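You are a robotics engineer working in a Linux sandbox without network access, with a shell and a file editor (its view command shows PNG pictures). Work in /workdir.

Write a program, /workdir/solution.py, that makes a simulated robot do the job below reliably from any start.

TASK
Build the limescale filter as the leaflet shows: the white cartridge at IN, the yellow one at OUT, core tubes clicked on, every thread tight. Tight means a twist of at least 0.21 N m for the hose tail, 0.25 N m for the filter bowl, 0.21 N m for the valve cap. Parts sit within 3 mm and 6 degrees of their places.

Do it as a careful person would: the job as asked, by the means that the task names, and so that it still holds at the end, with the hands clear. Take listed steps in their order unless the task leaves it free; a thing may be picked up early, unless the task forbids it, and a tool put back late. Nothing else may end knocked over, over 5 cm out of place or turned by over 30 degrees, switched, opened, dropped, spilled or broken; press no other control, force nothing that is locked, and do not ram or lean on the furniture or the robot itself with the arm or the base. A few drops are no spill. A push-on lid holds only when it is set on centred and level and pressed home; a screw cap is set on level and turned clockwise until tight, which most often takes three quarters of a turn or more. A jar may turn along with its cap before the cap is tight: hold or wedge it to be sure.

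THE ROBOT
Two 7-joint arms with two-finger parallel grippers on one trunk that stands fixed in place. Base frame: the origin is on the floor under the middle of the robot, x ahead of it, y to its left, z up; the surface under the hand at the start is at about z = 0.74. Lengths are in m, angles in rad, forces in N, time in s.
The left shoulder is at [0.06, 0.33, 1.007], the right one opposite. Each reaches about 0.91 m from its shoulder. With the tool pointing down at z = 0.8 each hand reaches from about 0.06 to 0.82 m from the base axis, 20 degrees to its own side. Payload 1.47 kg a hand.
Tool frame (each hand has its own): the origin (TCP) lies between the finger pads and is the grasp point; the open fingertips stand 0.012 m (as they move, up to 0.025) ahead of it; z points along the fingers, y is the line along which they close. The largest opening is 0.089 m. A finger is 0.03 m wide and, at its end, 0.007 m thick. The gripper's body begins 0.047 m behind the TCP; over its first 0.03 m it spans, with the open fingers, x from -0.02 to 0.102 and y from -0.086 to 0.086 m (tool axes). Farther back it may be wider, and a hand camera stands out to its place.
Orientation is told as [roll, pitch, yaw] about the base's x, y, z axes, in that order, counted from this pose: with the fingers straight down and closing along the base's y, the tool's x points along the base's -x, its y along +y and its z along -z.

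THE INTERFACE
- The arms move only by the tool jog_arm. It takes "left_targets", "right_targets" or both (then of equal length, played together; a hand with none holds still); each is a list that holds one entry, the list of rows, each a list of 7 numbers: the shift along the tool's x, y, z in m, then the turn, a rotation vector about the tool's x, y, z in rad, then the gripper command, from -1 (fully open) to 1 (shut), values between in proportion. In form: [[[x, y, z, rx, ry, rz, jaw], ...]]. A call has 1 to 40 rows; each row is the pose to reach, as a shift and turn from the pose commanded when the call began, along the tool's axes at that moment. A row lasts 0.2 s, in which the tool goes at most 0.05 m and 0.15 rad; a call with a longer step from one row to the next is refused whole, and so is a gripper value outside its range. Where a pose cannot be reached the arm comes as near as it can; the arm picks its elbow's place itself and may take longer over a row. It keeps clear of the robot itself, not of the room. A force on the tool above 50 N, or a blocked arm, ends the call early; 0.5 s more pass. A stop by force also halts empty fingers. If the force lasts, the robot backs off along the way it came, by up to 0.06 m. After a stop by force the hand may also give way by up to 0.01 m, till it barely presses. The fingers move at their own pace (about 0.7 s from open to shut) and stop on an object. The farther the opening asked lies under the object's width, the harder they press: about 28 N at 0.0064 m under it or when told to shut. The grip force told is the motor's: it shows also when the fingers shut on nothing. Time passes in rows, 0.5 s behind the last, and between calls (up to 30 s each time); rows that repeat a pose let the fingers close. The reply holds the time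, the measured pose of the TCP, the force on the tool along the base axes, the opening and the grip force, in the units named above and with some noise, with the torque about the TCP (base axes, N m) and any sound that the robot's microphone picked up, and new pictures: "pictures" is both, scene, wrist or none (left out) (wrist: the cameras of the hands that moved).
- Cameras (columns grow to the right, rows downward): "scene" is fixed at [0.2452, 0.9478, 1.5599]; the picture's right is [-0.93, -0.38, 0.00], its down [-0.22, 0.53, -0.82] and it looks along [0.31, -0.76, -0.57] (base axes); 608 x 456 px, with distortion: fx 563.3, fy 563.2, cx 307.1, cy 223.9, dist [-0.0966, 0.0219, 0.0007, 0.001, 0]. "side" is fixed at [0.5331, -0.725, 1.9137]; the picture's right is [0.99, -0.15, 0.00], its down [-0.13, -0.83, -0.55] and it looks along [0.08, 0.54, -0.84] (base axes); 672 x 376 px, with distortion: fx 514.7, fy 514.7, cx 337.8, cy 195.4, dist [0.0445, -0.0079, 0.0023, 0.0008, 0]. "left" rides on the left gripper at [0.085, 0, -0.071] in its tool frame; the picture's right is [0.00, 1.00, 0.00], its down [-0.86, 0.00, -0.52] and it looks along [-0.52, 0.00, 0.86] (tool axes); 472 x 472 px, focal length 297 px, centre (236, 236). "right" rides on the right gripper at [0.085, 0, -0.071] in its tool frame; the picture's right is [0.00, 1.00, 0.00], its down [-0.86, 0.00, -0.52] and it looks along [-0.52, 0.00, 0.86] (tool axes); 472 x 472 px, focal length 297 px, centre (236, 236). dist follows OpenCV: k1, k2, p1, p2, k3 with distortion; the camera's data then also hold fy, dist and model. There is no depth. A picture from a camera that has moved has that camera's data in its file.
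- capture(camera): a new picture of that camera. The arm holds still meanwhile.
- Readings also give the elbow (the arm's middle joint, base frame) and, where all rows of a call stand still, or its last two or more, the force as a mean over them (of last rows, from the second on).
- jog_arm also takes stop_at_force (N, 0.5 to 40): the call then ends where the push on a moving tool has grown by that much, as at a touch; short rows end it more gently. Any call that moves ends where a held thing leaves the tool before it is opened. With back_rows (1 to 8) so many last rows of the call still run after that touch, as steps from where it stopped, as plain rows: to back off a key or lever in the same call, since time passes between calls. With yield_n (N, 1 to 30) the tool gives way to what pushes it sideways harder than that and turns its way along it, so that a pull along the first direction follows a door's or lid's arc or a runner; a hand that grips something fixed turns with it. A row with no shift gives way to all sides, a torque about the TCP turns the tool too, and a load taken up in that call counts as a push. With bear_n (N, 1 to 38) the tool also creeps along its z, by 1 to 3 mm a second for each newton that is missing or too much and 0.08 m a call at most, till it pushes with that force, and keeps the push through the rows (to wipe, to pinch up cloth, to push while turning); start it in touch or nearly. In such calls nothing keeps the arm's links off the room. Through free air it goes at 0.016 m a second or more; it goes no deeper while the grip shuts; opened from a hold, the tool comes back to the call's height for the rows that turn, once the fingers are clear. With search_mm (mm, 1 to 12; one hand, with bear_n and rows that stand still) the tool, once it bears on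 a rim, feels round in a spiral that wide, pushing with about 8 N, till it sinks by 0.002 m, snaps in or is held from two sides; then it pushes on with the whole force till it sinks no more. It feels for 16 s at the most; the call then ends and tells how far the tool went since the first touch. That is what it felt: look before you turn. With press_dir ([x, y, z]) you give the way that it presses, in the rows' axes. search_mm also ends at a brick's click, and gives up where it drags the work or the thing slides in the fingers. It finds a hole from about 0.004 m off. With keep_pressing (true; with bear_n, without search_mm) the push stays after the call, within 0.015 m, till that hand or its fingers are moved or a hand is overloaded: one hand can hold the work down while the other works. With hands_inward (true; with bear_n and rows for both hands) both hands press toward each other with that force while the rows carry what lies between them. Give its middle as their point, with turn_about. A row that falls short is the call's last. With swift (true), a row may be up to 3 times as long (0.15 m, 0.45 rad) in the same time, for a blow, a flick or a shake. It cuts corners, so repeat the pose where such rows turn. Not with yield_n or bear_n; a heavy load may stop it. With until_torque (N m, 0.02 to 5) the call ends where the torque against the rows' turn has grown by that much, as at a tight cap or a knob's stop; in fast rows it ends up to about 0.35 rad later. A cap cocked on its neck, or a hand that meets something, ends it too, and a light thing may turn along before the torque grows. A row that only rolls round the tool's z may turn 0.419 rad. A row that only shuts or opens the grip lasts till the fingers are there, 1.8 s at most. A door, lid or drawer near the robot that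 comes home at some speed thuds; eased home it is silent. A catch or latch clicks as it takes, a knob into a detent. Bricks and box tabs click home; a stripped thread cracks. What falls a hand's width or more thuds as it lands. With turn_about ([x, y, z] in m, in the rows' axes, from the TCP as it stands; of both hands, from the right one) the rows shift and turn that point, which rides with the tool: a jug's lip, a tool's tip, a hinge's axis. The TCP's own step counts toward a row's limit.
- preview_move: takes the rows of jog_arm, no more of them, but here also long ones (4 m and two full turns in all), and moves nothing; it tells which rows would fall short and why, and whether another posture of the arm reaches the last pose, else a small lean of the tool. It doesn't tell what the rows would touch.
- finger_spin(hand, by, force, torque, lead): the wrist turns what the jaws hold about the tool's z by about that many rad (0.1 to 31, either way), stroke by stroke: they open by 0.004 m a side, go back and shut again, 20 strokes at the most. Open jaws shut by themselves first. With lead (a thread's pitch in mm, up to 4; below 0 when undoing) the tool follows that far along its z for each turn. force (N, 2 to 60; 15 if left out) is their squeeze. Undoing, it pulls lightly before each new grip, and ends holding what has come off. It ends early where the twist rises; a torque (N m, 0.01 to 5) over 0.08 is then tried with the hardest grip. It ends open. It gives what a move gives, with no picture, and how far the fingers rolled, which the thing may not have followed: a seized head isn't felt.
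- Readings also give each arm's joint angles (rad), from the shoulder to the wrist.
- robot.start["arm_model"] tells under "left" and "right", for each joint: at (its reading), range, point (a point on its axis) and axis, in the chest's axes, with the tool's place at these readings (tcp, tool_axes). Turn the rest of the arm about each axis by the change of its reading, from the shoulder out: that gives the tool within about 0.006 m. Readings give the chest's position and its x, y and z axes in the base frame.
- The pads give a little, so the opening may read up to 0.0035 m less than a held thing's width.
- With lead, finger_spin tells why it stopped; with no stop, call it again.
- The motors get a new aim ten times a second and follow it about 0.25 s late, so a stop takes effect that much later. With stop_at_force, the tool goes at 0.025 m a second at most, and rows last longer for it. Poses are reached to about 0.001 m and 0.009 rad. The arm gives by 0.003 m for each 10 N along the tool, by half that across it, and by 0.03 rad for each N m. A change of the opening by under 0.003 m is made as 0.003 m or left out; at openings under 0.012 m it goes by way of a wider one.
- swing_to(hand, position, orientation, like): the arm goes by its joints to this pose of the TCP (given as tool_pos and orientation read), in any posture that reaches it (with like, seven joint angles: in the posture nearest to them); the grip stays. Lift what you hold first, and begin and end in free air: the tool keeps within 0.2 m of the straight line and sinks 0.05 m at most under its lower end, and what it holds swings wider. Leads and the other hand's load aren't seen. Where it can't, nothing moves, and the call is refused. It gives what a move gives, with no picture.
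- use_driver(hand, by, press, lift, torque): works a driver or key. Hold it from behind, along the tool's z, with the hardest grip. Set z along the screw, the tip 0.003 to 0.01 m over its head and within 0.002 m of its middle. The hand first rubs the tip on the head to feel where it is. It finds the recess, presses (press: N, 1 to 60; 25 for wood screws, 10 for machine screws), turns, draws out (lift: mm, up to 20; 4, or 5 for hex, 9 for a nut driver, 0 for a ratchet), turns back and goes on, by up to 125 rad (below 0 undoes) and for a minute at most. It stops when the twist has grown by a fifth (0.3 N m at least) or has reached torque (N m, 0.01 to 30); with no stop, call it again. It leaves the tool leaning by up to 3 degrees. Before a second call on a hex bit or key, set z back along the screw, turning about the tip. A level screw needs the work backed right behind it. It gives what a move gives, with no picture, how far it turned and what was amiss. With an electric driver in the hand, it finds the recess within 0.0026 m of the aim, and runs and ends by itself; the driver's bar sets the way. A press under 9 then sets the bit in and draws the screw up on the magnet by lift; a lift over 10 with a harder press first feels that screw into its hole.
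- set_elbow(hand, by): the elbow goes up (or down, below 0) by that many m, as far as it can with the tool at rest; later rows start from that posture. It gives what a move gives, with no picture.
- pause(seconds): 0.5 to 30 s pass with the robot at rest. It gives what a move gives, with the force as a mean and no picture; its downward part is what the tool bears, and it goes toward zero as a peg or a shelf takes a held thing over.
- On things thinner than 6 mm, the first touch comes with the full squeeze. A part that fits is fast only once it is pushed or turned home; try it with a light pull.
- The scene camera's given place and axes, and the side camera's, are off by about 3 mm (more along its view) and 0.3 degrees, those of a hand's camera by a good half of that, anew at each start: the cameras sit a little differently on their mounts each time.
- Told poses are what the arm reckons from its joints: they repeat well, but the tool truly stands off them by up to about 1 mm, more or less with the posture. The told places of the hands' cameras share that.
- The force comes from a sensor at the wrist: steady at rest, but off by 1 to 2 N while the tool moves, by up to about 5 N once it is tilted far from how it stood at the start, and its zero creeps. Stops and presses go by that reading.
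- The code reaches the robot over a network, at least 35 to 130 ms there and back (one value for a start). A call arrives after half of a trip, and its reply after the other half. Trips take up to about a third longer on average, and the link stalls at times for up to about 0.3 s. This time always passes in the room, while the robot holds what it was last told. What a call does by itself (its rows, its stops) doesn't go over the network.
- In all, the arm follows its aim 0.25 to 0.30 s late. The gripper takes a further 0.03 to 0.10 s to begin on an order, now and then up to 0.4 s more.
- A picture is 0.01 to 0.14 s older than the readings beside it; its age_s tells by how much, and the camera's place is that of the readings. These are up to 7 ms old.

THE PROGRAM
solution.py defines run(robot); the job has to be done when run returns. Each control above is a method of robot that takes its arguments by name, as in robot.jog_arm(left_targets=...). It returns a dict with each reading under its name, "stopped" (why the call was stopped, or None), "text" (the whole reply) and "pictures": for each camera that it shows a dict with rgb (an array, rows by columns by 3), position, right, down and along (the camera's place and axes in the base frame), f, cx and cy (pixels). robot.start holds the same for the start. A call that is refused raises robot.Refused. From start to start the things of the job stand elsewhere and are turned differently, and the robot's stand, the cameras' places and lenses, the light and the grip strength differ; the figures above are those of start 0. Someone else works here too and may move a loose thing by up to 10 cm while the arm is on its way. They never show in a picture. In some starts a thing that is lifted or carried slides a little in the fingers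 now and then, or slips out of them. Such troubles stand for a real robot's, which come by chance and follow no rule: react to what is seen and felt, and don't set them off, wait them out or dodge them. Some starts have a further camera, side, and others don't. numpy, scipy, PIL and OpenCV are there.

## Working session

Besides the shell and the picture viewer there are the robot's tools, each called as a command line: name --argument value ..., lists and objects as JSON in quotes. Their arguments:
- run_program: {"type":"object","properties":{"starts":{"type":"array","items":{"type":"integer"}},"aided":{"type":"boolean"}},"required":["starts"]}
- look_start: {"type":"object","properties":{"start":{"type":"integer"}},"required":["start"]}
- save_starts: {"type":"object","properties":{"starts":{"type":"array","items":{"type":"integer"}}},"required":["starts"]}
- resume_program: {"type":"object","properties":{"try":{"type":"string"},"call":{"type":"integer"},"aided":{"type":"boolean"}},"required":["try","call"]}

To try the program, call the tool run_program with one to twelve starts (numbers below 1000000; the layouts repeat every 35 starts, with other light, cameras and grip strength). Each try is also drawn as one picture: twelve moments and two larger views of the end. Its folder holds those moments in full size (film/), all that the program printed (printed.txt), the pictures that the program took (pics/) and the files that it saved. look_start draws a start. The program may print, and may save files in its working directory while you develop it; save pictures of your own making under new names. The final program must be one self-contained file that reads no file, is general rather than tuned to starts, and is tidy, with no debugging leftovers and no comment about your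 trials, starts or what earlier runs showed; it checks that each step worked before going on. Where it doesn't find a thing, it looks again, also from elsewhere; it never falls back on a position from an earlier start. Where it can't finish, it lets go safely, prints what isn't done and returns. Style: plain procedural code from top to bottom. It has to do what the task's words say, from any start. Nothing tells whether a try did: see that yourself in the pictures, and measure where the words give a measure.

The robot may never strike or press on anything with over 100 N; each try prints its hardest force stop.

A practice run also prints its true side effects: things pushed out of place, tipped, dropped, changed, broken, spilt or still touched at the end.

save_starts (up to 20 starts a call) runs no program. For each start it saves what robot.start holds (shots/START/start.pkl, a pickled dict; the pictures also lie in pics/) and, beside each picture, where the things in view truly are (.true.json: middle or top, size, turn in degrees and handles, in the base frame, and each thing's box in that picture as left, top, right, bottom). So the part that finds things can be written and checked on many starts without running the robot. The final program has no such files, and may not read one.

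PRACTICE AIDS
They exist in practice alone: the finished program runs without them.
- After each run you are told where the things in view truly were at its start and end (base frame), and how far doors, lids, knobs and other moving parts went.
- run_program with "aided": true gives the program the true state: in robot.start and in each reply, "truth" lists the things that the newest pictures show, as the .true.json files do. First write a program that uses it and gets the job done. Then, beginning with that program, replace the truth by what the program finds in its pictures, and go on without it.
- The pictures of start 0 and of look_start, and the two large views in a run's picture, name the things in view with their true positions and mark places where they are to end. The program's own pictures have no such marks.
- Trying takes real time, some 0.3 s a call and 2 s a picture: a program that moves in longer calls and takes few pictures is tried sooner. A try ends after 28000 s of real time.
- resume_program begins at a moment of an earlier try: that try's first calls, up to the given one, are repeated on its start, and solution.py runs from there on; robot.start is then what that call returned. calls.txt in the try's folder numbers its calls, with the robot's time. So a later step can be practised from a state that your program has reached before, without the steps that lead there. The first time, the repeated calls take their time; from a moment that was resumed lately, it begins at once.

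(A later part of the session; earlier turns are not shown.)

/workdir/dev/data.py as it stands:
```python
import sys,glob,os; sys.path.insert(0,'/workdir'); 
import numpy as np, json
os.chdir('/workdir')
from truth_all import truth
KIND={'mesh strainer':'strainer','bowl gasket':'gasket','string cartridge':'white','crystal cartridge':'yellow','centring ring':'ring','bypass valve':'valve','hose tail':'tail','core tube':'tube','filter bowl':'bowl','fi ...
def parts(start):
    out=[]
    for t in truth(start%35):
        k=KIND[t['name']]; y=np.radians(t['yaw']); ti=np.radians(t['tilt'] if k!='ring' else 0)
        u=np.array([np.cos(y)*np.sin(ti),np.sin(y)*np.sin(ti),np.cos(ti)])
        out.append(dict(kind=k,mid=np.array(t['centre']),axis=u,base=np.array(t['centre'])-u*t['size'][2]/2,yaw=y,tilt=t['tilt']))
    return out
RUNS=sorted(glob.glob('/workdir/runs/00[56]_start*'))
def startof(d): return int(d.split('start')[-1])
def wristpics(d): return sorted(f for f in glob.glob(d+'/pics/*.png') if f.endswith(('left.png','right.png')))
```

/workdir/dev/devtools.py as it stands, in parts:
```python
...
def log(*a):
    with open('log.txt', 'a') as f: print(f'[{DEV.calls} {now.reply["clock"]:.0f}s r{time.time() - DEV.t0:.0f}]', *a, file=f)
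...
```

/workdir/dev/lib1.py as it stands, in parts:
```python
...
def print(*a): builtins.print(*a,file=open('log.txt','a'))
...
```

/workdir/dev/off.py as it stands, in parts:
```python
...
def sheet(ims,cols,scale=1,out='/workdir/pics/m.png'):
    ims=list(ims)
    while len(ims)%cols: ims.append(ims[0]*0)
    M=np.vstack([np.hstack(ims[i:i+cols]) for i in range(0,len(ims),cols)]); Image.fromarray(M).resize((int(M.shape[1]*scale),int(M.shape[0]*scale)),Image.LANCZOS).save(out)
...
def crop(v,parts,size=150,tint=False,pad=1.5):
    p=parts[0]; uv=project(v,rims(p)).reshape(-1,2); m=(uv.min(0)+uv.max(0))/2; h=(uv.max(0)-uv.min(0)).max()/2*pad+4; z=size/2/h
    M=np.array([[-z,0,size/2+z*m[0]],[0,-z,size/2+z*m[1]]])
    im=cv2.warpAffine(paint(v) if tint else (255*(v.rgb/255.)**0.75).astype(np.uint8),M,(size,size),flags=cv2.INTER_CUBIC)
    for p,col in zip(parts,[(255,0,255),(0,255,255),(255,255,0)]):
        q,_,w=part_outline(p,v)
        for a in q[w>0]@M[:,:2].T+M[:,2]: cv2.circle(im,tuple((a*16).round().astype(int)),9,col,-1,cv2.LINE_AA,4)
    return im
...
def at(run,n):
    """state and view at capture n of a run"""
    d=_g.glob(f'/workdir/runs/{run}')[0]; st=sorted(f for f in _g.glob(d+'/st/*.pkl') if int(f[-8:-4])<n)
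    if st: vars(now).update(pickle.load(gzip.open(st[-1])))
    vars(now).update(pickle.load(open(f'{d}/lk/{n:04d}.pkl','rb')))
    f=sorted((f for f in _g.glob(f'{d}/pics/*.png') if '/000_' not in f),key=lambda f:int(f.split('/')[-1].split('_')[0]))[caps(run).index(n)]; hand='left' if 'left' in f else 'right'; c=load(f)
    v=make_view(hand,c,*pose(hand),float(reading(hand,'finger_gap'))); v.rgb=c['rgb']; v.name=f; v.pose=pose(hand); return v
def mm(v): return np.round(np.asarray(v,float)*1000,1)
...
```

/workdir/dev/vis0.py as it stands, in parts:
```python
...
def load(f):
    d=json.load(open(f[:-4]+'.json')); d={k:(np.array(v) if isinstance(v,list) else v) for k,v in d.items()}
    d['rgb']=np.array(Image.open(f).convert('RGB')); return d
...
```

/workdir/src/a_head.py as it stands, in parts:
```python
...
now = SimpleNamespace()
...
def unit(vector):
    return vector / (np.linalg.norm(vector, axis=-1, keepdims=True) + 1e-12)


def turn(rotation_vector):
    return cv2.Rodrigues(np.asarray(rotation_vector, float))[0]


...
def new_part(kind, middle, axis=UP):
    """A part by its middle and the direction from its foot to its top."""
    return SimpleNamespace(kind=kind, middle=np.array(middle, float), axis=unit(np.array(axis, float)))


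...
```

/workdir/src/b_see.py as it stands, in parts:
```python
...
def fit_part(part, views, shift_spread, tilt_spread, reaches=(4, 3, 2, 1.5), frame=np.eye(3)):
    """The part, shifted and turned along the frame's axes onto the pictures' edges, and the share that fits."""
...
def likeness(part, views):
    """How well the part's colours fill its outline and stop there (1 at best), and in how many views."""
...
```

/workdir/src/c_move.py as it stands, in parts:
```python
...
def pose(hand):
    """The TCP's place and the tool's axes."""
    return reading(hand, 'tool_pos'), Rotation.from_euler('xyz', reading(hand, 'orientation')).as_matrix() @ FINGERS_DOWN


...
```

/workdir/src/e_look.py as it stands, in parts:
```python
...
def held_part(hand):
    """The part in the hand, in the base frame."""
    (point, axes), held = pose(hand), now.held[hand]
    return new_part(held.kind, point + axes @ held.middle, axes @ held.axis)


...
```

View /workdir/pics/m.png

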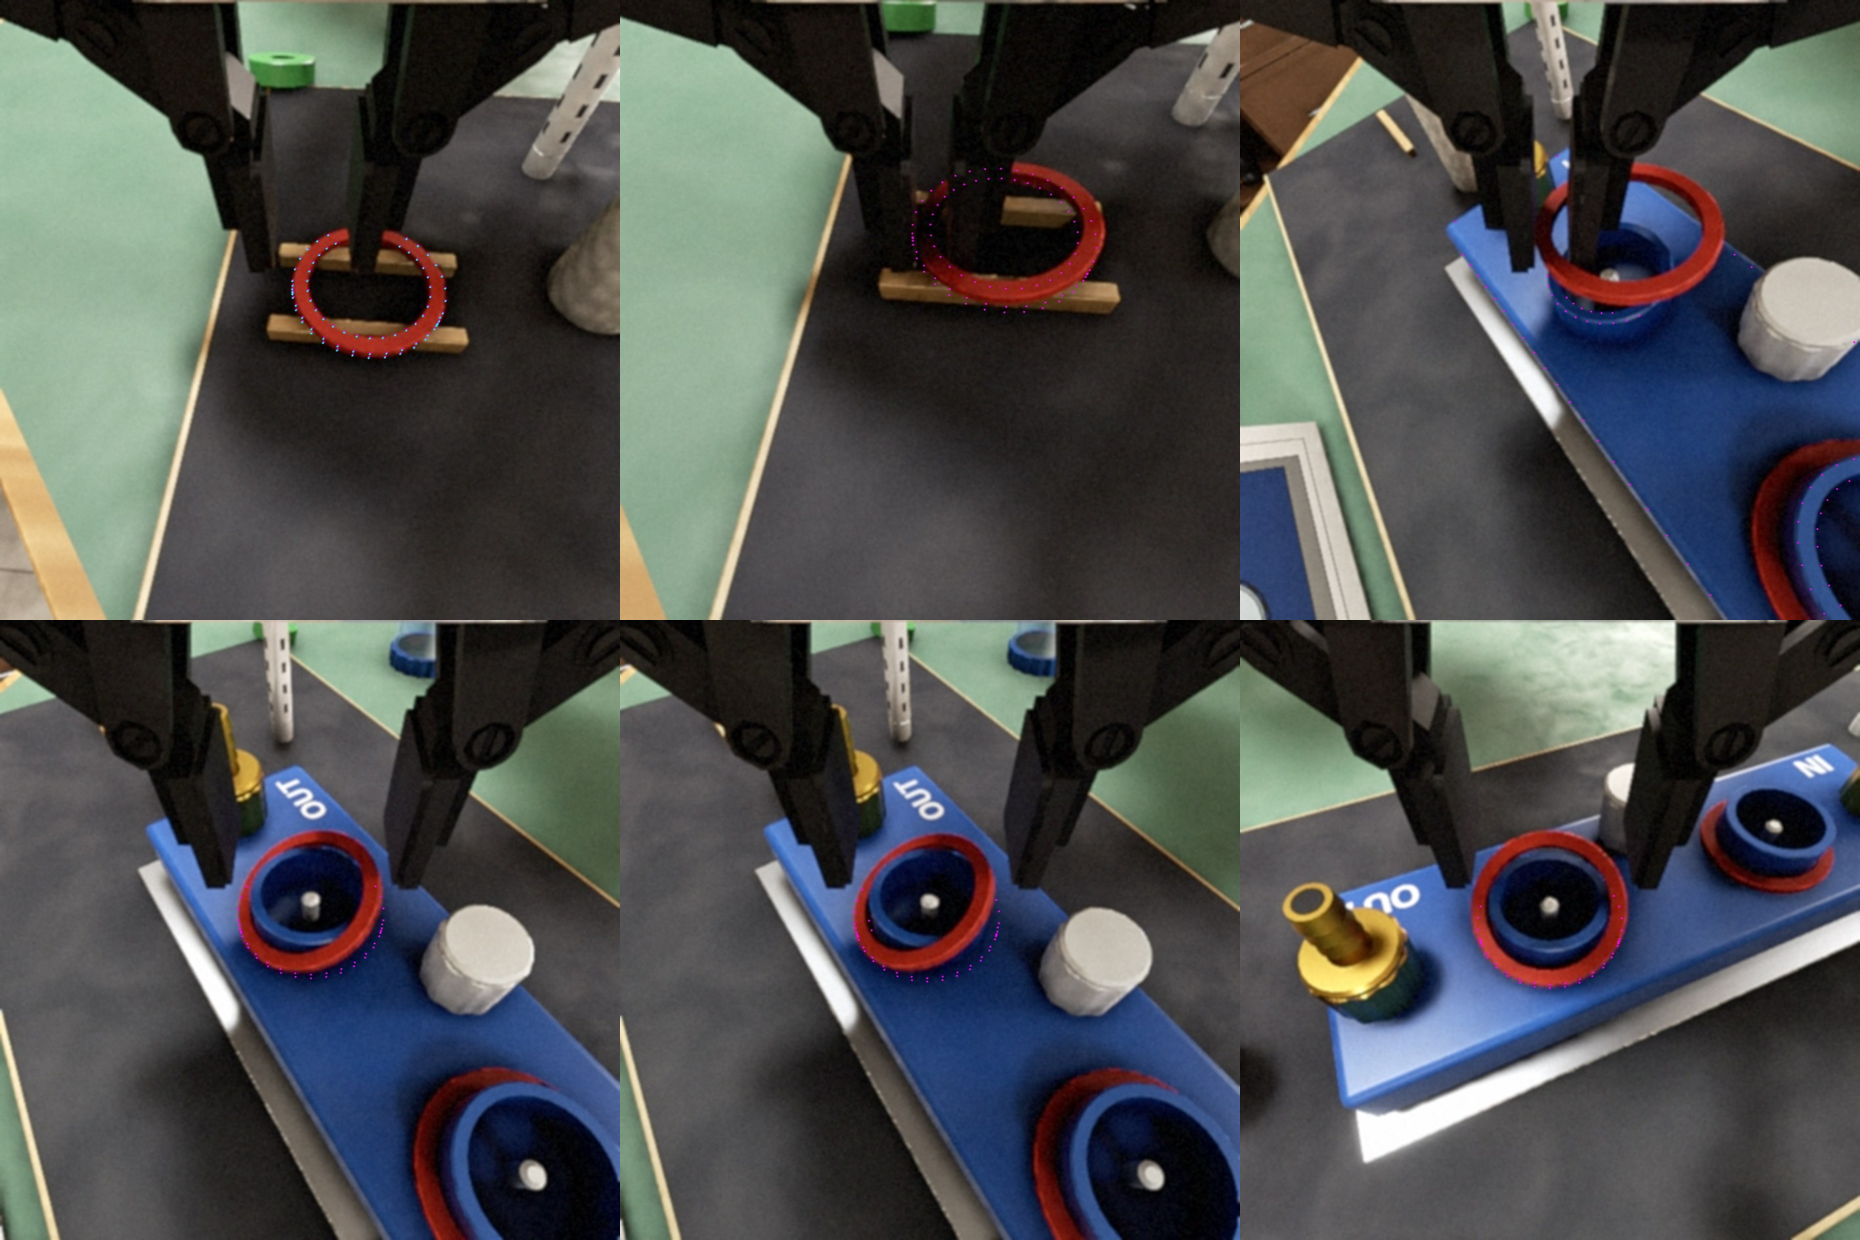

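```bash
cd /workdir && cat > dev/t40.py <<'E'
from off import *
import re,glob
ims=[]
for d in sorted(glob.glob('/workdir/runs/02[3-9]_*')):
    try: L=open(d+'/log.txt').read()
    except: continue
    run=d.split('/')[-1]
    for m in re.finditer(r'\[(\d+) \d+s r\d+\]    held \[',L):
        n=int(m.group(1))
        try: v=at(run,n)
        except Exception as e: print(run,n,'skip',e); continue
        v.free[:-22]=1
        part=held_part(v.hand); point,axes=pose(v.hand)
        old,sh=fit_part(part,[v],[0.0015,0.001,0.0001],[0.002]*3,frame=axes)
        side=np.sign(now.held[v.hand].middle[1]); pivot=part.middle-axes[:,1]*side*0.025
        res=[]
        for t in np.arange(-0.2,0.21,0.05):
            R=turn(axes[:,0]*t*side*-1)
            p=new_part('gasket',pivot+R@(part.middle-pivot),R@part.axis)
            s,share=fit_part(p,[v],[0.0015,0.001,0.0005],[0.03,0.01,0.002],frame=axes)
            res.append((share+likeness(s,[v])[0],share,s))
        val,share,s=max(res,key=lambda r:r[0])
        free=s.middle+unit(np.cross(np.cross(s.axis,axes[:,1]*side),s.axis))*0.025
        print(run,n,'old %.2f %.2f'%(sh,likeness(old,[v])[0]),'new %.2f %.2f'%(share,val-share),'mid',mm((s.middle-point)@axes),'axis',(s.axis@axes).round(3),'free up',mm(free[2]-part.middle[2]))
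        if sh<0.4: ims.append(crop(v,[s,old],300,pad=1.2)[::-1,::-1])
sheet(ims,4)
E
cd dev && python3 t40.py
```

```text
023_start59 236 old 0.68 0.60 new 0.71 0.63 mid [ 0.4 21.1 24.1] axis [ 0.006  0.002 -1.   ] free up -1.1
023_start59 262 old 0.59 0.57 new 0.63 0.58 mid [-1.7 22.9 23. ] axis [-0.009 -0.01  -1.   ] free up 0.2
023_start59 280 old 0.58 0.60 new 0.60 0.61 mid [ -0.9 -21.9  23.4] axis [-0.003 -0.002 -1.   ] free up -0.4
023_start73 57 old 0.64 0.60 new 0.71 0.63 mid [  0.1 -22.5  24.1] axis [ 0.004 -0.001 -1.   ] free up -1.4
023_start73 80 old 0.53 0.62 new 0.69 0.61 mid [ 0.3 23.  23.3] axis [-0.001 -0.036 -0.999] free up 0.9
023_start73 100 old 0.63 0.66 new 0.65 0.66 mid [ -0.5 -22.4  23.1] axis [ 0.007 -0.006 -1.   ] free up -1.1
023_start93 108 old 0.67 0.61 new 0.68 0.62 mid [-1.5 22.1 23.9] axis [ 0.006 -0.    -1.   ] free up -0.9
023_start93 128 old 0.26 0.15 new 0.28 0.14 mid [ -0.1 -23.5  24.1] axis [ 0.008 -0.014 -1.   ] free up -1.2
023_start93 147 old 0.66 0.58 new 0.69 0.60 mid [-1.3 21.9 23. ] axis [ 0.002 -0.016 -1.   ] free up 0.1
024_start91 262 old 0.19 0.55 new 0.58 0.64 mid [  0.6 -21.8  24.5] axis [ 0.006 -0.005 -1.   ] free up -1.4
024_start91 281 old 0.56 0.58 new 0.67 0.61 mid [-1.2 20.8 24.6] axis [ 0.     0.003 -1.   ] free up -1.5
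024_start94 87 old 0.52 0.32 new 0.58 0.32 mid [ -1.2 -21.6  23.4] axis [-0.001  0.008 -1.   ] free up -0.2
024_start94 365 old 0.66 0.67 new 0.66 0.66 mid [ -0.4 -24.4  23.1] axis [-0.001 -0.007 -1.   ] free up -0.3
024_start94 384 old 0.61 0.62 new 0.62 0.62 mid [ -1.  -21.7  23.1] axis [ 0.006 -0.01  -1.   ] free up -0.4
024_start94 402 old 0.56 0.48 new 0.60 0.51 mid [ -1.5 -21.9  23. ] axis [-0.006 -0.009 -1.   ] free up -0.5
024_start98 354 old 0.22 0.39 new 0.60 0.62 mid [ 0.6 20.9 24.7] axis [-0.001  0.022 -1.   ] free up -2.1
024_start98 373 old 0.48 0.67 new 0.68 0.68 mid [  0.7 -22.1  23.1] axis [ 0.012  0.028 -1.   ] free up 0.8
025_start207 152 old 0.37 0.57 new 0.64 0.61 mid [ 0.5 22.6 22.7] axis [ 0.01  -0.065 -0.998] free up 1.6
026_start177 109 old 0.72 0.63 new 0.76 0.65 mid [-0.6 22.7 24.2] axis [ 0.005  0.003 -1.   ] free up -1.0
026_start178 53 old 0.23 0.39 new 0.62 0.67 mid [  0.1 -24.1  20.5] axis [-0.002  0.09  -0.996] free up 4.7
026_start181 64 old 0.57 0.61 new 0.60 0.62 mid [  0.1 -22.1  24.1] axis [ 0.008  0.006 -1.   ] free up -0.8
026_start184 96 old 0.54 0.63 new 0.64 0.61 mid [ 0.4 24.3 22.7] axis [ 0.017 -0.022 -1.   ] free up 0.9
027_start187 153 old 0.41 0.53 new 0.67 0.66 mid [  0.1 -24.2  21.5] axis [ 0.008  0.105 -0.994] free up 4.7
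027_start187 176 old 0.69 0.60 new 0.71 0.62 mid [  0.6 -24.1  23.8] axis [ 0.002 -0.003 -1.   ] free up -0.9
027_start190 255 old 0.69 0.58 new 0.72 0.60 mid [-1.5 21.8 24.3] axis [ 0.006 -0.01  -1.   ] free up -0.6
027_start191 112 old 0.60 0.61 new 0.60 0.63 mid [ 0.3 21.7 24.4] axis [ 0.002  0.011 -1.   ] free up -1.2
029_start217 269 old 0.33 0.61 new 0.61 0.62 mid [ -0.2 -23.6  22.6] axis [ 0.002  0.055 -0.998] free up 1.8
029_start217 288 old 0.53 0.62 new 0.55 0.63 mid [ -0.4 -21.2  22.2] axis [-0.014  0.019 -1.   ] free up 1.2
029_start220 329 old 0.64 0.59 new 0.75 0.61 mid [-1.3 22.6 24.2] axis [-0.006  0.01  -1.   ] free up -1.2
029_start220 348 old 0.68 0.63 new 0.69 0.64 mid [ 0.2 22.4 24.2] axis [ 0.011 -0.012 -1.   ] free up -0.6
029_start222 335 old 0.64 0.67 new 0.68 0.66 mid [ -0.4 -21.4  22.4] axis [-0.009  0.018 -1.   ] free up 1.1
029_start222 354 old 0.19 0.36 new 0.49 0.61 mid [ -1.  -24.2  20.5] axis [-0.011  0.108 -0.994] free up 5.2
029_start227 350 old 0.52 0.62 new 0.79 0.63 mid [ -1.1 -21.4  23. ] axis [-0.006  0.047 -0.999] free up 1.0
029_start227 370 old 0.15 0.11 new 0.28 0.14 mid [-0.9 22.3 21.4] axis [ 0.007 -0.035 -0.999] free up 2.4
```

View /workdir/pics/m.png

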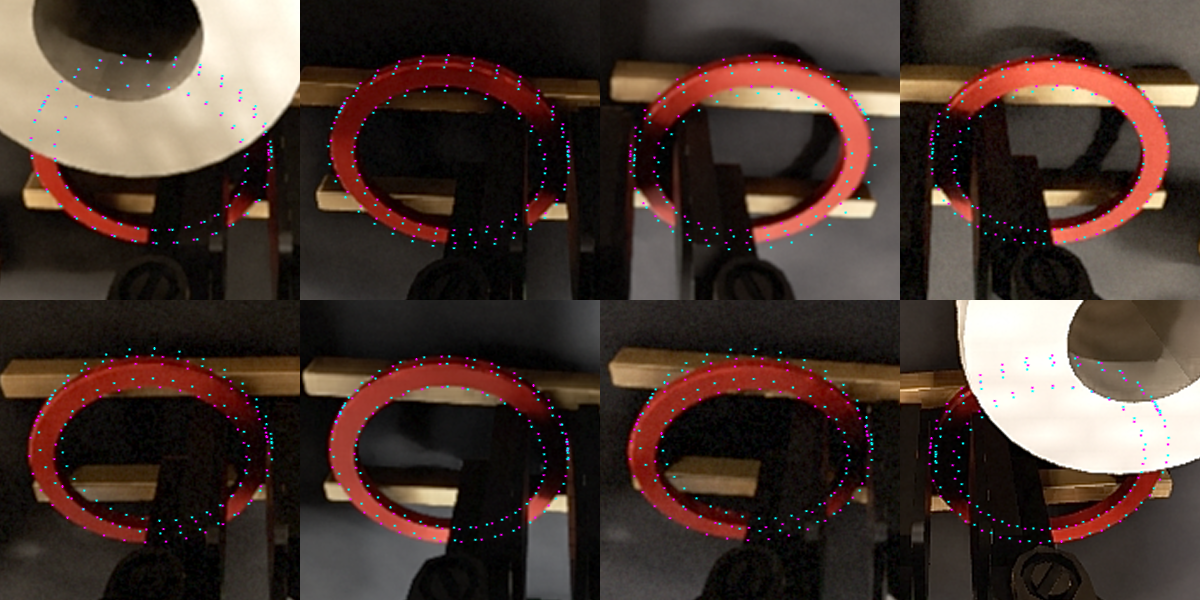

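```bash
cd /workdir && cat > dev/t41.py <<'E'
from off import *
import re,glob
ims=[]
for d in sorted(glob.glob('/workdir/runs/02[2-9]_*')):
    try: L=open(d+'/log.txt').read()
    except: continue
    run=d.split('/')[-1]
    for m in re.finditer(r'\[(\d+) \d+s r\d+\]    slide \[',L):
        n=int(m.group(1))
        st=pickle.load(open(f'{d}/lk/{n:04d}.pkl','rb'))
        if not any(h and h.kind=='gasket' for h in st['held'].values()): continue
        try: v=at(run,n)
        except Exception as e: print(run,n,'skip',e); continue
        v.free[:-22]=1
        part=held_part(v.hand); point,axes=pose(v.hand)
        old,sh=fit_part(part,[v],[0.0001,0.0001,0.0001],[0.001]*3,frame=axes)
        side=np.sign(now.held[v.hand].middle[1]); pivot=part.middle-axes[:,1]*side*0.025
        res=[]
        for t in np.arange(-0.2,0.21,0.05):
            R=turn(axes[:,0]*t*side*-1)
            p=new_part('gasket',pivot+R@(part.middle-pivot),R@part.axis)
            s,share=fit_part(p,[v],[0.0015,0.001,0.0007],[0.03,0.02,0.002],frame=axes)
            res.append((share+likeness(s,[v])[0],share,s))
        val,share,s=max(res,key=lambda r:r[0])
        fr=lambda s:s.middle+unit(np.cross(np.cross(s.axis,axes[:,1]*side),s.axis))*0.025
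        hk=re.search(r'hooked (.*)',L[m.end():]); 
        print(run,n,'old %.2f %.2f'%(sh,likeness(old,[v])[0]),'new %.2f %.2f'%(share,val-share),'mid',mm((s.middle-point)@axes),'axis',(s.axis@axes).round(3),'free off',mm((fr(s)-fr(part))@axes),hk and hk.group(1)[:40])
        ims.append(crop(v,[s,old],220,pad=1.2)[::-1,::-1])
sheet(ims,7)
E
cd dev && python3 t41.py
```

```text
022_start56 45 old 0.18 0.42 new 0.68 0.66 mid [ -0.6 -22.8  20.6] axis [ 0.011  0.104 -0.995] free off [ 1.  -1.8 -5.4] [-0.3 -0.4  0.5] [ 0.28689529 -0.3631362
022_start56 75 old 0.20 0.59 new 0.77 0.67 mid [  0.7 -22.5  23.8] axis [ 0.003 -0.005 -1.   ] free off [ 0.9 -1.   0.9] [0.5 1.4 0.7] [-0.78237255 -2.34048287 -
022_start81 48 old 0.12 0.43 new 0.69 0.59 mid [-0.6 22.7 24.1] axis [ 0.004  0.019 -1.   ] free off [1.3 1.9 1.6] [-0.3 -2.8 -0.1] [-2.66995708  3.3548092
022_start81 84 old 0.48 0.61 new 0.61 0.66 mid [  1.9 -21.7  24. ] axis [-0.005 -0.012 -1.   ] free off [-0.4 -0.7  1.2] [-1.1  1.3  0.7] [-1.06208199 -3.5059550
022_start93 60 old 0.29 0.52 new 0.63 0.64 mid [-0.3 22.4 24.1] axis [-0.016  0.011 -1.   ] free off [-2.1  0.6  1.5] [-2.1 -1.8  1.7] [ 2.6032104   2.9896991
023_start59 266 old 0.14 0.56 new 0.73 0.71 mid [-0.1 24.1 23.3] axis [-0.014 -0.015 -1.   ] free off [ 1.6  1.2 -0. ] [ 2.  -2.1 -0. ] [-2.8  4.7 -3.3]
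023_start59 284 old 0.63 0.63 new 0.69 0.64 mid [ -0.7 -22.   23. ] axis [-0.008 -0.    -1.   ] free off [ 0.  -0.3 -0.1] [-0.3  2.5  0.8] [-0.  -3.6 -1.3]
023_start73 84 old 0.42 0.65 new 0.85 0.68 mid [ 0.2 22.2 22.7] axis [-0.009 -0.042 -0.999] free off [ 0.3 -1.1 -1.6] [-0.1 -2.9  0.7] [-5.3  4.2 -2.6]
023_start73 104 old 0.61 0.61 new 0.66 0.64 mid [ -0.4 -22.4  23.2] axis [ 0.003 -0.011 -1.   ] free off [-0.6 -0.4  1.3] [-0.5  1.6  0.4] [-0.6 -2.8 -1.1]
023_start93 112 old 0.24 0.64 new 0.78 0.65 mid [-1.3 22.7 23.2] axis [ 0.002 -0.    -1.   ] free off [-0.5  1.   0.2] [-0.4 -1.1  1.4] [ 0.6  1.5 -2.6]
023_start93 151 old 0.67 0.62 new 0.70 0.61 mid [-1.4 22.  22.9] axis [ 0.008 -0.017 -1.   ] free off [-0.2  0.1 -0.3] [-0.  -2.   1.8] [ 1.1  2.4 -2.6]
024_start91 266 old 0.16 0.56 new 0.72 0.72 mid [ -0.3 -20.7  24.3] axis [ 0.007 -0.01  -1.   ] free off [-0.6  1.4  1.3] [-0.8  5.4  0.7] [-2.5 -6.1 -1.8]
024_start91 285 old 0.18 0.56 new 0.71 0.67 mid [-1.5 21.6 23.6] axis [-0.009  0.002 -1.   ] free off [-1.2  1.4  0.4] [-0.7 -2.5  0.7] [ 0.   4.7 -2.8]
024_start94 388 old 0.20 0.56 new 0.70 0.63 mid [ -1.2 -22.9  22.3] axis [ 0.009 -0.003 -1.   ] free off [-0.4 -1.3 -0.6] [-0.5  0.4  0.4] [-0.8 -4.9 -3. ]
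024_start94 406 old 0.59 0.55 new 0.66 0.56 mid [ -1.2 -22.   23. ] axis [-0.009 -0.009 -1.   ] free off [ 0.1 -0.3  0.5] [0.4 2.1 0.6] [ 1.2 -3.7  1.2]
024_start98 358 old 0.35 0.63 new 0.74 0.70 mid [-0.6 21.8 24.7] axis [-0.006  0.007 -1.   ] free off [-0.6 -0.   1.8] [-0.1 -2.5  1. ] [ 0.2  3.  -1.7]
024_start98 377 old 0.31 0.63 new 0.78 0.71 mid [ -0.4 -21.4  23.7] axis [ 0.007  0.03  -1.   ] free off [-0.8  1.  -0.1] [-0.4  3.1  2.2] [-0.9 -3.5 -3.7]
029_start217 273 old 0.28 0.65 new 0.66 0.65 mid [ -0.5 -23.4  22.7] axis [ 0.008  0.047 -0.999] free off [-0.1  0.4 -1.5] [-0.5  2.2  1. ] [-2.1 -6.7 -3.2]
029_start217 292 old 0.37 0.64 new 0.69 0.67 mid [ -0.2 -21.5  22.9] axis [ 0.001  0.013 -1.   ] free off [ 0.9  0.1 -0.3] [0.4 2.8 1.2] [-3.3 -5.6 -3.3]
029_start220 333 old 0.39 0.51 new 0.79 0.55 mid [-0.5 23.4 23.4] axis [-0.017  0.001 -1.   ] free off [0.1 1.1 0.1] [-0.  -1.1  0.6] [-2.1  2.6 -0.9]
029_start220 352 old 0.29 0.52 new 0.69 0.63 mid [ 0.9 22.3 25.1] axis [ 0.004  0.012 -1.   ] free off [-0.   0.3  2. ] [-1.1 -1.2  0.9] [0.6 3.1 0.2]
029_start222 339 old 0.52 0.63 new 0.72 0.64 mid [ -1.2 -22.6  23.8] axis [-0.     0.019 -1.   ] free off [-0.4 -0.9  0.4] [0.2 1.3 0.8] [ 0.1 -2.2 -1.5]
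029_start222 358 old 0.28 0.59 new 0.67 0.70 mid [  0.2 -23.8  21.2] axis [-0.025  0.122 -0.992] free off [ 0.3  0.  -4.9] [-0.1  0.   0.9] [ 0.5  0.5 -1. ]
029_start227 354 old 0.58 0.64 new 0.87 0.64 mid [ -1.  -21.5  22.9] axis [-0.008  0.05  -0.999] free off [ 0.2  0.1 -1.1] [-0.3  2.2  1.9] [-3.4 -5.  -4.4]
029_start227 374 old 0.22 0.50 new 0.67 0.58 mid [-2.4 22.6 23.5] axis [ 0.006 -0.039 -0.999] free off [-0.1 -1.1 -0.4] [ 0.9 -2.3  1. ] [-3.2  5.9 -4.2]
```

```bash
cd /workdir && awk '/===== fit tube OUT/{f=1} /===== fit white/{f=0} f' runs/029_start227/log.txt | cut -c1-330; echo; grep -hE "press|eased" -A0 runs/02[3-9]_*/log.txt | grep -A1 " press " | cut -c1-200 | head -60
```

```text
[405 789s r2120] ===== fit tube OUT neck
[407 793s r2127] grip tub(554.7,-132.5,784.4 m1.28) right merit 3.00 [ 554.7 -132.5  816.9] [-3.13 -0.    0.  ] [ 0.   0.  32.5] [-0. -0. -1.]
[409 797s r2137]    again tub(554.7,-132.5,784.4 m1.28) -> tub(554.8,-132.0,784.4) 1.36
[414 806s r2150]    closed 0.014 [-0.3 -0.3 -0.6]
[418 810s r2160]    slide [-0.  -1.2 -0.7] [ 0.004 -0.01  -1.   ] [1.23 0.99 0.99 0.97 0.96]
[418 810s r2160]    head 0.69 [-1.4  2.   0. ] [ 0.  -0.1  0. ] yaw 4.7124
[422 813s r2167]    nudge [-2.6  3.  -7.3] [ 0.6 -0.5 -0.6] [-0.1 -0.2  0.7] [-0.2 -0.3  0.8] [-0.   0.8 -0.6]
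[423 814s r2172]    lower gate 0.7935 [-0.   0.8 -4.1] [  0.3  -1.2 -10.2] True [-0.3  0.3  0.7] [-0.05 -0.06  0.  ]
[424 832s r2264]    search the right tool went since the first touch: [-0.0017, -0.0012, -0.0015] [0.6 1.2 2. ] [4.2 1.2 8.3]
[427 838s r2285]    press 20  -1.4
[428 840s r2294]    eased [4.3 1.5 1.8]
[432 843s r2307]    head 0.76 [0.  1.1 0. ] [ 0.1 -0.1  0. ] yaw 4.7075
[432 843s r2307]    seated tube [-0.   0.1  0.8] 0.92 [0.74 1.  ]

[139 201s r395]    press 20 heard: snap -0.2
--
[161 232s r462]    press 20 heard: snap -1.3
--
[171 275s r517]    press 20 heard: snap -0.5
--
[197 308s r582]    press 20 heard: snap -0.3
--
--
[310 698s r1734]    press 20 heard: snap -0.6
[311 700s r1742]    eased [0.  0.3 0.1]
--
[331 730s r1802]    press 20 heard: snap -0.8
[332 732s r1808]    eased [ 1.4 -1.9  0.1]
--
[444 931s r1994]    press 20 heard: snap -0.6
[445 933s r2001]    eased [1.  1.4 1.6]
--
[464 956s r2044]    press 20 heard: snap -0.4
[465 958s r2051]    eased [1.7 1.2 1.4]
--
[399 840s r1889]    press 20 heard: snap -0.2
[400 842s r1896]    eased [ 1.1 -2.2  2.1]
--
[417 866s r1945]    press 20 heard: snap 0.1
[418 868s r1952]    eased [-0.6  1.2 -0.3]
--
[315 672s r1838]    press 20 heard: snap -0.1
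[316 674s r1847]    eased [ 2.8 -1.8  0.3]
--
[336 703s r1918]    press 20 heard: snap -0.4
[337 705s r1927]    eased [1.9 2.7 0.2]
--
[388 837s r2302]    press 20 heard: snap -1.0
[389 839s r2310]    eased [6.7 3.1 0.5]
--
[412 874s r2405]    press 20 heard: snap -0.3
[413 876s r2413]    eased [-0.2  0.  -0.2]
--
[462 985s r2819]    press 20 heard: snap -0.8
[463 987s r2829]    eased [0.1 0.2 0.5]
--
[487 1020s r2918]    press 20 heard: snap -0.1
[488 1022s r2927]    eased [-0.1  0.6  0.1]
--
[401 785s r2104]    press 20 heard: snap -0.7
[402 787s r2114]    eased [2.  0.2 0.6]
--
[427 838s r2285]    press 20  -1.4
[428 840s r2294]    eased [4.3 1.5 1.8]
```

```bash
cd /workdir && python3 - <<'E'
import re,glob
from collections import defaultdict
S=defaultdict(list)
for d in sorted(glob.glob('runs/02[3-9]_*')):
    try: L=open(d+'/log.txt').read().split('\n')
    except: continue
    step=None
    for i,l in enumerate(L):
        m=re.search(r'===== fit (.*)',l)
        if m: step=m.group(1)
        if '   lower ' in l or '   search ' in l: S[step].append((d[5:],l))
for k,v in S.items():
    lo=[l for d,l in v if 'lower' in l]; se=[l for d,l in v if 'search' in l]
    print(k,len(lo),len(se))
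for k,v in S.items():
    if 'tube' in k:
        for d,l in v: print(k,d,l[:200])
E
```

```text
cap valve port 11 5
tail IN port 11 6
tail OUT port 11 4
tube IN neck 9 3
tube OUT neck 9 3
white cartridge IN neck 9 6
yellow cartridge OUT neck 9 1
ring IN neck 9 3
ring OUT neck 9 3
bowl IN neck 22 11
bowl OUT neck 21 10
valve valve port 8 4
strainer IN port 8 4
strainer OUT port 8 4
tube IN neck 023_start73 [138 198s r388]    lower gate 0.7935 [-0.1  0.4 -3.1] [ 0.1 -0.3  0.8] True [0.1 0.2 1. ] [-0.06 -0.03  0.  ]
tube IN neck 023_start93 [170 273s r510]    lower gate 0.7935 [ 0.3 -0.1 -3.3] [-0.2  0.2 -2. ] True [ 0.5  0.1 -0.1] [-0.11 -0.02  0.  ]
tube IN neck 024_start91 [309 696s r1726]    lower gate 0.7935 [-0.6 -0.4 -3.6] [ 0.  -0.1  0.8] False [-0.4 -0.6  2.6] [-0.04  0.15  0.01]
tube IN neck 024_start94 [443 929s r1987]    lower gate 0.7935 [ 0.1  0.8 -2.9] [ 0.1 -0.7  0.6] True [-0.8  0.2  0.5] [ 0.   -0.11 -0.01]
tube IN neck 024_start98 [398 838s r1881]    lower gate 0.7935 [-0.   0.2 -2.9] [-0.1  0.4  0.4] True [ 0.3 -0.3  0.8] [-0.03 -0.02  0.  ]
tube IN neck 029_start217 [314 670s r1830]    lower gate 0.7935 [-0.5  0.  -3.4] [-0.   0.5  0.1] True [0.1 0.3 0.6] [-0.03  0.01  0.  ]
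tube IN neck 029_start220 [384 814s r2194]    lower gate 0.7935 [-0.1  0.3 -4.2] [-0.3 -0.2 -8.6] True [ 0.3  1.  -0.4] [-0.09 -0.02  0.02]
tube IN neck 029_start220 [385 831s r2278]    search the left tool went since the first touch: [-0.0007, -0.0029, -0.0002] [-1.5  2.3  1. ] [8.7 2.7 4.2]
tube IN neck 029_start222 [458 971s r2760]    lower gate 0.7935 [-0.4 -0.2 -3.8] [ -0.2  -0.3 -10.3] True [0.3 0.3 0.2] [-0.05  0.03 -0.03]
tube IN neck 029_start222 [459 979s r2797]    search the left tool went since the first touch: [-0.0006, -0.0045, -0.0111]  [-1.   4.2  0.9] [0.  0.1 1.1]
tube IN neck 029_start227 [397 776s r2060]    lower gate 0.7935 [-0.3  0.1 -3.2] [ 0.1 -0.4 -9.2] True [ 0.3 -0.5 -0.1] [0.07 0.04 0.  ]
tube IN neck 029_start227 [398 779s r2078]    search the left tool went since the first touch: [-0.0015, 0.0, -0.0098] | st [ 0.7 -1.   0.4] [ 0.  -0.3  0.8]
tube OUT neck 023_start73 [160 230s r454]    lower gate 0.7935 [ 0.7  0.3 -3.4] [-0.2 -0.6  1.6] True [-0.4 -0.4  1.1] [ 0.06 -0.11  0.  ]
tube OUT neck 023_start93 [196 305s r575]    lower gate 0.7935 [-0.   0.4 -3.2] [-0.3 -0.4  0.7] False [-0.5  0.4  3.2] [-0.04  0.04  0.  ]
tube OUT neck 024_start91 [330 728s r1793]    lower gate 0.7935 [-0.3 -0.3 -3.5] [-0.3  0.9  0.8] False [-1.2 -0.1  3.5] [ 0.05  0.03 -0.01]
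tube OUT neck 024_start94 [463 954s r2038]    lower gate 0.7935 [-0.  -1.1 -3.7] [ 0.3  0.  -2.6] True [ 0.5  0.  -0.4] [-0.02 -0.21 -0.02]
tube OUT neck 024_start98 [416 864s r1937]    lower gate 0.7935 [ 0.1  0.1 -3.5] [ 0.1 -0.2 -0. ] True [ 0.5 -0.4  0.3] [ 0.1   0.06 -0.02]
tube OUT neck 029_start217 [335 701s r1910]    lower gate 0.7935 [-0.5 -0.2 -3.4] [ 0.4 -0.4  0.6] False [-0.6  1.1  3.3] [-0.02 -0.08  0.02]
tube OUT neck 029_start220 [408 865s r2368]    lower gate 0.7935 [-0.6  0.1 -3.6] [-0.4  0.2 -9.7] True [-0.1  0.2 -0.8] [-0.03  0.04  0.01]
tube OUT neck 029_start220 [409 869s r2385]    search the right tool went since the first touch: [-0.001, 0.0, -0.0099] | st [0.6 0.1 0.4] [-0.1  0.3  0.4]
tube OUT neck 029_start222 [483 1012s r2881]    lower gate 0.7935 [ 0.8  0.3 -2.8] [ 0.1  0.3 -9.7] True [-0.2  0.5 -0.2] [-0.08  0.03  0.02]
tube OUT neck 029_start222 [484 1015s r2896]    search the right tool went since the first touch: [-0.0005, 0.0, -0.0099] | s [0.2 0.2 0.5] [-0.1  0.5  0.9]
tube OUT neck 029_start227 [423 814s r2172]    lower gate 0.7935 [-0.   0.8 -4.1] [  0.3  -1.2 -10.2] True [-0.3  0.3  0.7] [-0.05 -0.06  0.  ]
tube OUT neck 029_start227 [424 832s r2264]    search the right tool went since the first touch: [-0.0017, -0.0012, -0.0015] [0.6 1.2 2. ] [4.2 1.2 8.3]
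```

```bash
cd /workdir && python3 - <<'E'
import re,glob
import numpy as np
for d in sorted(glob.glob('runs/02[3-9]_*')):
    try: L=open(d+'/log.txt').read().split('\n')
    except: continue
    step=None; n=0; out=[]
    for i,l in enumerate(L):
        m=re.search(r'===== fit (.*)',l)
        if m: step=m.group(1)
        if '   lower ' in l: n+=1; low=l
        if '   search ' in l:
            a=re.findall(r'\[([^\[\]]*)\]',low); b=re.findall(r'\[([^\[\]]*)\]',l)
            t0=int(re.match(r'\[\d+ (\d+)s',low).group(1)); t1=int(re.match(r'\[\d+ (\d+)s',l).group(1))
            out.append('   %-26s g%s stop[%s] went[%s] end[%s] F[%s] %ds'%(step,re.search(r'gate (\S+)',low).group(1),a[2],b[1] if len(b)>3 else '',b[-2],b[-1],t1-t0))
    if n: print(d,n,len(out)); print('\n'.join(out))
E
```

```text
runs/023_start56 5 1
   tail OUT port              g0.804 stop[-0.   0.4 -5.5] went[] end[-0.0027, 0.0028, -0.0061] F[ 2.3 -2.7  0.9] 6s
runs/023_start59 6 0

runs/023_start73 13 1
   bowl IN neck               g0.7965 stop[-0.2  0.4 -2.5] went[] end[-0.0014, 0.0014, -0.0031] F[1.3 0.5 0.5] 17s
runs/023_start93 16 3
   bowl IN neck               g0.7965 stop[-0.5 -0.4 -3. ] went[] end[-0.0006, -0.0012, -0.0031] F[-0.   0.6  0.2] 7s
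   bowl OUT neck              g0.857 stop[ -0.2  -0.5 -53.3] went[] end[0.0011, -0.0007, -0.0587] F[-1.6 -0.1  6.1] 6s
   bowl OUT neck              g0.7965 stop[-0.6  0.6 -2.8] went[] end[0.002, 0.0009, -0.003] F[-2.9 -0.6  0.2] 9s
runs/024_start102 4 4
   valve valve port           g0.792 stop[ -0.8   0.3 -11.5] went[-0.0037, -0.0008, 0.0001] end[2.7 1.6 0.3] F[-3.9 -0.2  2.3] 9s
   strainer IN port           g0.792 stop[  0.    0.2 -10.2] went[-0.0047, -0.0005, 0.0002] end[3.4 0.8 0.2] F[ 0.7 -0.1  0.1] 7s
   strainer OUT port          g0.792 stop[  0.    0.1 -14.8] went[-0.0017, -0.0002, -0.012] end[ 0.1  1.1 -2.2] F[0.9 0.1 1.4] 8s
   cap valve port             g0.805 stop[-0.3  0.2 -5.2] went[-0.0008, 0.0007, -0.0058] end[ 0.7 -0.3  0.8] F[ 0.2 -0.2  1.1] 4s
runs/024_start91 16 10
   valve valve port           g0.792 stop[-0.3 -1.3 -7.2] went[-0.0014, 0.0002, 0.0] end[-0.3 -1.1  3.5] F[0.7 0.3 0.7] 9s
   strainer IN port           g0.792 stop[ -0.1   0.3 -10.6] went[-0.0009, -0.0001, -0.0109] end[0.7 0.5 0.5] F[ 0.7 -0.6  0.7] 3s
   strainer OUT port          g0.792 stop[  0.1  -0.4 -11.5] went[-0.0004, -0.001, -0.0118] end[-0.2  1.4  0.5] F[-0.4 -0.6  0.9] 4s
   tail IN port               g0.804 stop[-0.3  0.6 -5.5] went[-0.004, -0.0011, -0.0043] end[ 3.2  1.3 -1.1] F[-5.8  0.8  3.3] 11s
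   tail OUT port              g0.804 stop[-0.4 -0.6 -5.5] went[-0.0009, 0.0017, -0.0061] end[ 0.6 -1.9  0.5] F[ 0.1 -0.3  1. ] 5s
   white cartridge IN neck    g0.856 stop[ -0.4  -0.5 -74.5] went[-0.0027, -0.0041, -0.0748] end[1.8 3.5 0.2] F[ 0.7 -0.1  0.3] 13s
   yellow cartridge OUT neck  g0.856 stop[ -0.4  -0.2 -74.6] went[0.0001, 0.004, -0.0751] end[-0.3 -3.5  0.5] F[-0.4  0.   0.7] 11s
   ring OUT neck              g0.856 stop[-0.4  0.1 -8.4] went[-0.0031, 0.0027, -0.0131] end[ 3.1 -2.3  5.1] F[-0.3 -1.   0.5] 8s
   bowl IN neck               g0.7965 stop[-1.1  1.  -2.9] went[-0.0006, -0.0007, -0.0034] end[-0.7  1.8  0.7] F[ 0.9 -0.8  0.7] 6s
   bowl OUT neck              g0.7965 stop[-0.3  0.5 -2.7] went[-0.0034, 0.0011, -0.0033] end[2.9 0.4 0.8] F[-0.9  0.2  1.1] 9s
runs/024_start94 14 8
   valve valve port           g0.792 stop[-0.9 -1.4 -5.2] went[0.0011, 0.0, 0.0] end[-1.6 -1.   0.3] F[-0.6  0.3  0.1] 7s
   strainer IN port           g0.792 stop[ -0.   -0.4 -11.9] went[-0.0004, -0.0031, -0.0121] end[-0.1  2.1  0.1] F[-0.3  0.5  1.6] 5s
   cap valve port             g0.805 stop[ 0.1  0.5 -5.2] went[0.0003, 0.0025, -0.0056] end[-0.1 -1.4  0.3] F[-0.2  0.2  0. ] 6s
   tail IN port               g0.804 stop[-0.2 -0.7 -5.4] went[0.0, -0.0025, -0.006] end[-0.4  1.3  0.6] F[0.6 0.6 1. ] 5s
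   white cartridge IN neck    g0.856 stop[ -0.7  -0.1 -35.1] went[-0.0036, -0.0003, 0.0] end[ 3.3  1.2 -0.1] F[-0.5 -1.3  0.8] 13s
   ring OUT neck              g0.856 stop[-0.3  0.6 -9.7] went[-0.0001, -0.0009, -0.0103] end[-0.7  1.3  0.6] F[-1.4 -0.1  0.3] 4s
   bowl IN neck               g0.857 stop[ -0.2   0.5 -53.7] went[-0.0026, -0.0033, -0.06] end[2.7 2.4 6.5] F[-1.3  0.8  0.6] 8s
   bowl IN neck               g0.7965 stop[-0.  -0.7 -2.6] went[-0.0019, 0.0004, -0.0032] end[ 1.2 -0.6  0.8] F[-1.8  0.7  1. ] 6s
runs/024_start98 16 9
   strainer IN port           g0.792 stop[-0.1  0.3 -9.6] went[-0.0036, -0.0003, -0.0001] end[3.  1.4 2.4] F[-0.2 -0.2  1.3] 9s
   strainer OUT port          g0.792 stop[ -0.8   0.4 -11.3] went[-0.001, -0.0022, -0.0119] end[0.2 2.4 0.5] F[0.7 0.6 1.1] 6s
   cap valve port             g0.805 stop[-0.5 -0.2 -5.3] went[-0.0013, -0.0009, -0.0057] end[0.2 1.3 0.5] F[ 0.3 -0.2  1.2] 3s
   tail IN port               g0.804 stop[-0.7  0.2 -5.5] went[-0.003, -0.0018, -0.006] end[2.3 1.7 0.8] F[0.7 0.2 0.8] 6s
   white cartridge IN neck    g0.856 stop[ -0.7   0.7 -12.9] went[-0.0001, 0.0, -0.0131] end[-1.   0.5  0.1] F[-0.1 -0.4  1.2] 4s
   bowl IN neck               g0.857 stop[ -0.1   0.3 -54. ] went[-0.0019, -0.004, -0.063] end[1.8 4.4 9.5] F[-0.1  0.1  1. ] 8s
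   bowl IN neck               g0.7965 stop[-0.6  0.5 -2. ] went[-0.0031, 0.0012, -0.001] end[ 3.5 -1.4  1.2] F[-1.   4.   8.3] 17s
   bowl OUT neck              g0.857 stop[ -0.4   0.3 -53.4] went[0.0038, 0.0049, -0.0599] end[-3.5 -2.8  6.5] F[0.1 0.3 0.5] 11s
   bowl OUT neck              g0.7965 stop[-0.8  1.3 -3.8] went[0.0015, -0.0023, -0.0032] end[-1.2  1.5  1.9] F[ 1.2 -0.2  1.2] 11s
runs/029_start217 16 6
   tail OUT port              g0.804 stop[-0.9  0.6 -5.7] went[-0.0049, 0.0011, -0.0062] end[ 3.9 -0.3  0.7] F[0.7 0.4 1. ] 10s
   ring IN neck               g0.856 stop[-0.1 -0.  -9.5] went[-0.0006, 0.0006, -0.01] end[-0.  -0.3  0.6] F[-1.1 -0.8  0.3] 3s
   ring OUT neck              g0.856 stop[ -0.3  -0.5 -11.1] went[-0.0039, -0.0014, -0.0114] end[3.  0.6 0.4] F[-0.7 -0.8  1.3] 6s
   bowl IN neck               g0.857 stop[  0.7   0.5 -53.2] went[-0.0008, 0.0001, -0.0607] end[0.  0.2 8.4] F[-0.9 -0.5  0.6] 6s
   bowl IN neck               g0.7965 stop[ 1.4  0.9 -4.9] went[-0.0043, 0.0013, -0.0044] end[4.6 0.4 0.6] F[ 1.1 -0.6 -1.4] 11s
   bowl OUT neck              g0.7965 stop[ 0.4  0.5 -3.2] went[-0.0001, 0.0012, -0.0036] end[ 0.2 -0.5  0.8] F[-0.2  0.1  0.6] 6s
runs/029_start220 16 7
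   valve valve port           g0.792 stop[ -0.   -0.4 -12. ] went[-0.0019, 0.0008, 0.0002] end[0.3 0.2 0.3] F[-1.6  0.1  1.6] 9s
   cap valve port             g0.805 stop[-0.3  0.  -4.5] went[-0.0022, -0.0022, -0.0057] end[1.6 2.1 1.2] F[ 0.7 -0.1  0.5] 6s
   tail IN port               g0.804 stop[-0.3  0.3 -4.7] went[-0.0048, 0.0027, -0.0006] end[ 4.2 -2.5  1.2] F[-1.8  1.5  7. ] 18s
   tube IN neck               g0.7935 stop[-0.3 -0.2 -8.6] went[-0.0007, -0.0029, -0.0002] end[-1.5  2.3  1. ] F[8.7 2.7 4.2] 17s
   tube OUT neck              g0.7935 stop[-0.4  0.2 -9.7] went[-0.001, 0.0, -0.0099] end[0.6 0.1 0.4] F[-0.1  0.3  0.4] 4s
   white cartridge IN neck    g0.856 stop[ -0.4   0.1 -13.4] went[0.0014, -0.0005, 0.0001] end[-1.4  0.4 -0.1] F[-1.6  0.6  1. ] 8s
   bowl OUT neck              g0.7965 stop[-0.4 -0.3 -2.9] went[-0.0016, -0.0001, -0.0033] end[0.1 0.4 0.3] F[3.2 1.1 0.3] 9s
runs/029_start222 16 10
   strainer OUT port          g0.792 stop[ -0.3  -0.4 -11.5] went[-0.0029, -0.0017, -0.0118] end[1.6 1.3 0.4] F[ 0.4 -0.2  0.7] 7s
   tail IN port               g0.804 stop[-0.5  0.2 -5.9] went[0.0015, 0.0002, -0.0057] end[-1.6 -0.1  0.2] F[ 0.3 -0.2  1.3] 4s
   tail OUT port              g0.804 stop[-0.5 -0.3 -5.6] went[-0.0013, -0.0023, -0.0058] end[1.  1.7 0.3] F[0.6 0.5 0.6] 6s
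   tube IN neck               g0.7935 stop[ -0.2  -0.3 -10.3] went[-0.0006, -0.0045, -0.0111] end[-1.   4.2  0.9] F[0.  0.1 1.1] 8s
   tube OUT neck              g0.7935 stop[ 0.1  0.3 -9.7] went[-0.0005, 0.0, -0.0099] end[0.2 0.2 0.5] F[-0.1  0.5  0.9] 3s
   white cartridge IN neck    g0.856 stop[ -0.4   0.8 -75.4] went[0.0014, 0.0013, -0.075] end[-1.7 -0.9 -0.2] F[-0.2  0.5  0.9] 9s
   ring IN neck               g0.856 stop[  0.2  -0.  -10.1] went[0.0001, -0.0038, -0.0112] end[-0.8  3.9  1. ] F[0.7 0.1 1.1] 6s
   bowl IN neck               g0.7965 stop[-1.3 -0.5 -2.8] went[0.0001, 0.0, -0.0005] end[-1.3  0.6  0.8] F[-0.3  0.4  1.6] 7s
   bowl OUT neck              g0.857 stop[ -0.6   0.4 -54.1] went[0.0018, -0.0006, -0.0599] end[-1.6  1.3  6.3] F[-0.7  0.8  0.2] 9s
   bowl OUT neck              g0.7965 stop[-0.6  0.3 -2.7] went[-0.0005, -0.004, -0.0032] end[-0.1  3.7  0.3] F[-1.6 -1.1  0.3] 11s
runs/029_start227 16 8
   cap valve port             g0.805 stop[-0.5  0.1 -5.1] went[-0.0014, 0.0001, -0.0062] end[ 0.5 -0.1  1. ] F[0.4 0.4 1.1] 4s
   tail IN port               g0.804 stop[ 0.5  0.5 -5.9] went[0.0011, 0.0017, -0.0064] end[-0.5 -1.2  0.5] F[0.4 0.1 0.8] 5s
   tube IN neck               g0.7935 stop[ 0.1 -0.4 -9.2] went[-0.0015, 0.0, -0.0098] end[ 0.7 -1.   0.4] F[ 0.  -0.3  0.8] 3s
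   tube OUT neck              g0.7935 stop[  0.3  -1.2 -10.2] went[-0.0017, -0.0012, -0.0015] end[0.6 1.2 2. ] F[4.2 1.2 8.3] 18s
   white cartridge IN neck    g0.856 stop[  0.4   0.1 -75. ] went[-0.0034, 0.0002, -0.0003] end[ 3.1 -0.2 -0. ] F[ 0.  -0.3  6.7] 22s
   ring IN neck               g0.856 stop[  0.2  -0.1 -10.6] went[-0.0017, 0.0003, -0.0087] end[ 0.8 -0.5 -0.2] F[-0.4 -1.1  0.7] 3s
   bowl IN neck               g0.7965 stop[ 0.1  0.2 -3.1] went[0.0003, 0.002, -0.0035] end[-0.3 -0.6  0.7] F[-0.6 -0.3  0.9] 9s
   bowl OUT neck              g0.7965 stop[-0.2 -0.8 -2.6] went[0.0011, -0.0007, -0.0033] end[-1.4  1.   0.7] F[-0.8 -0.6  1.2] 6s
```

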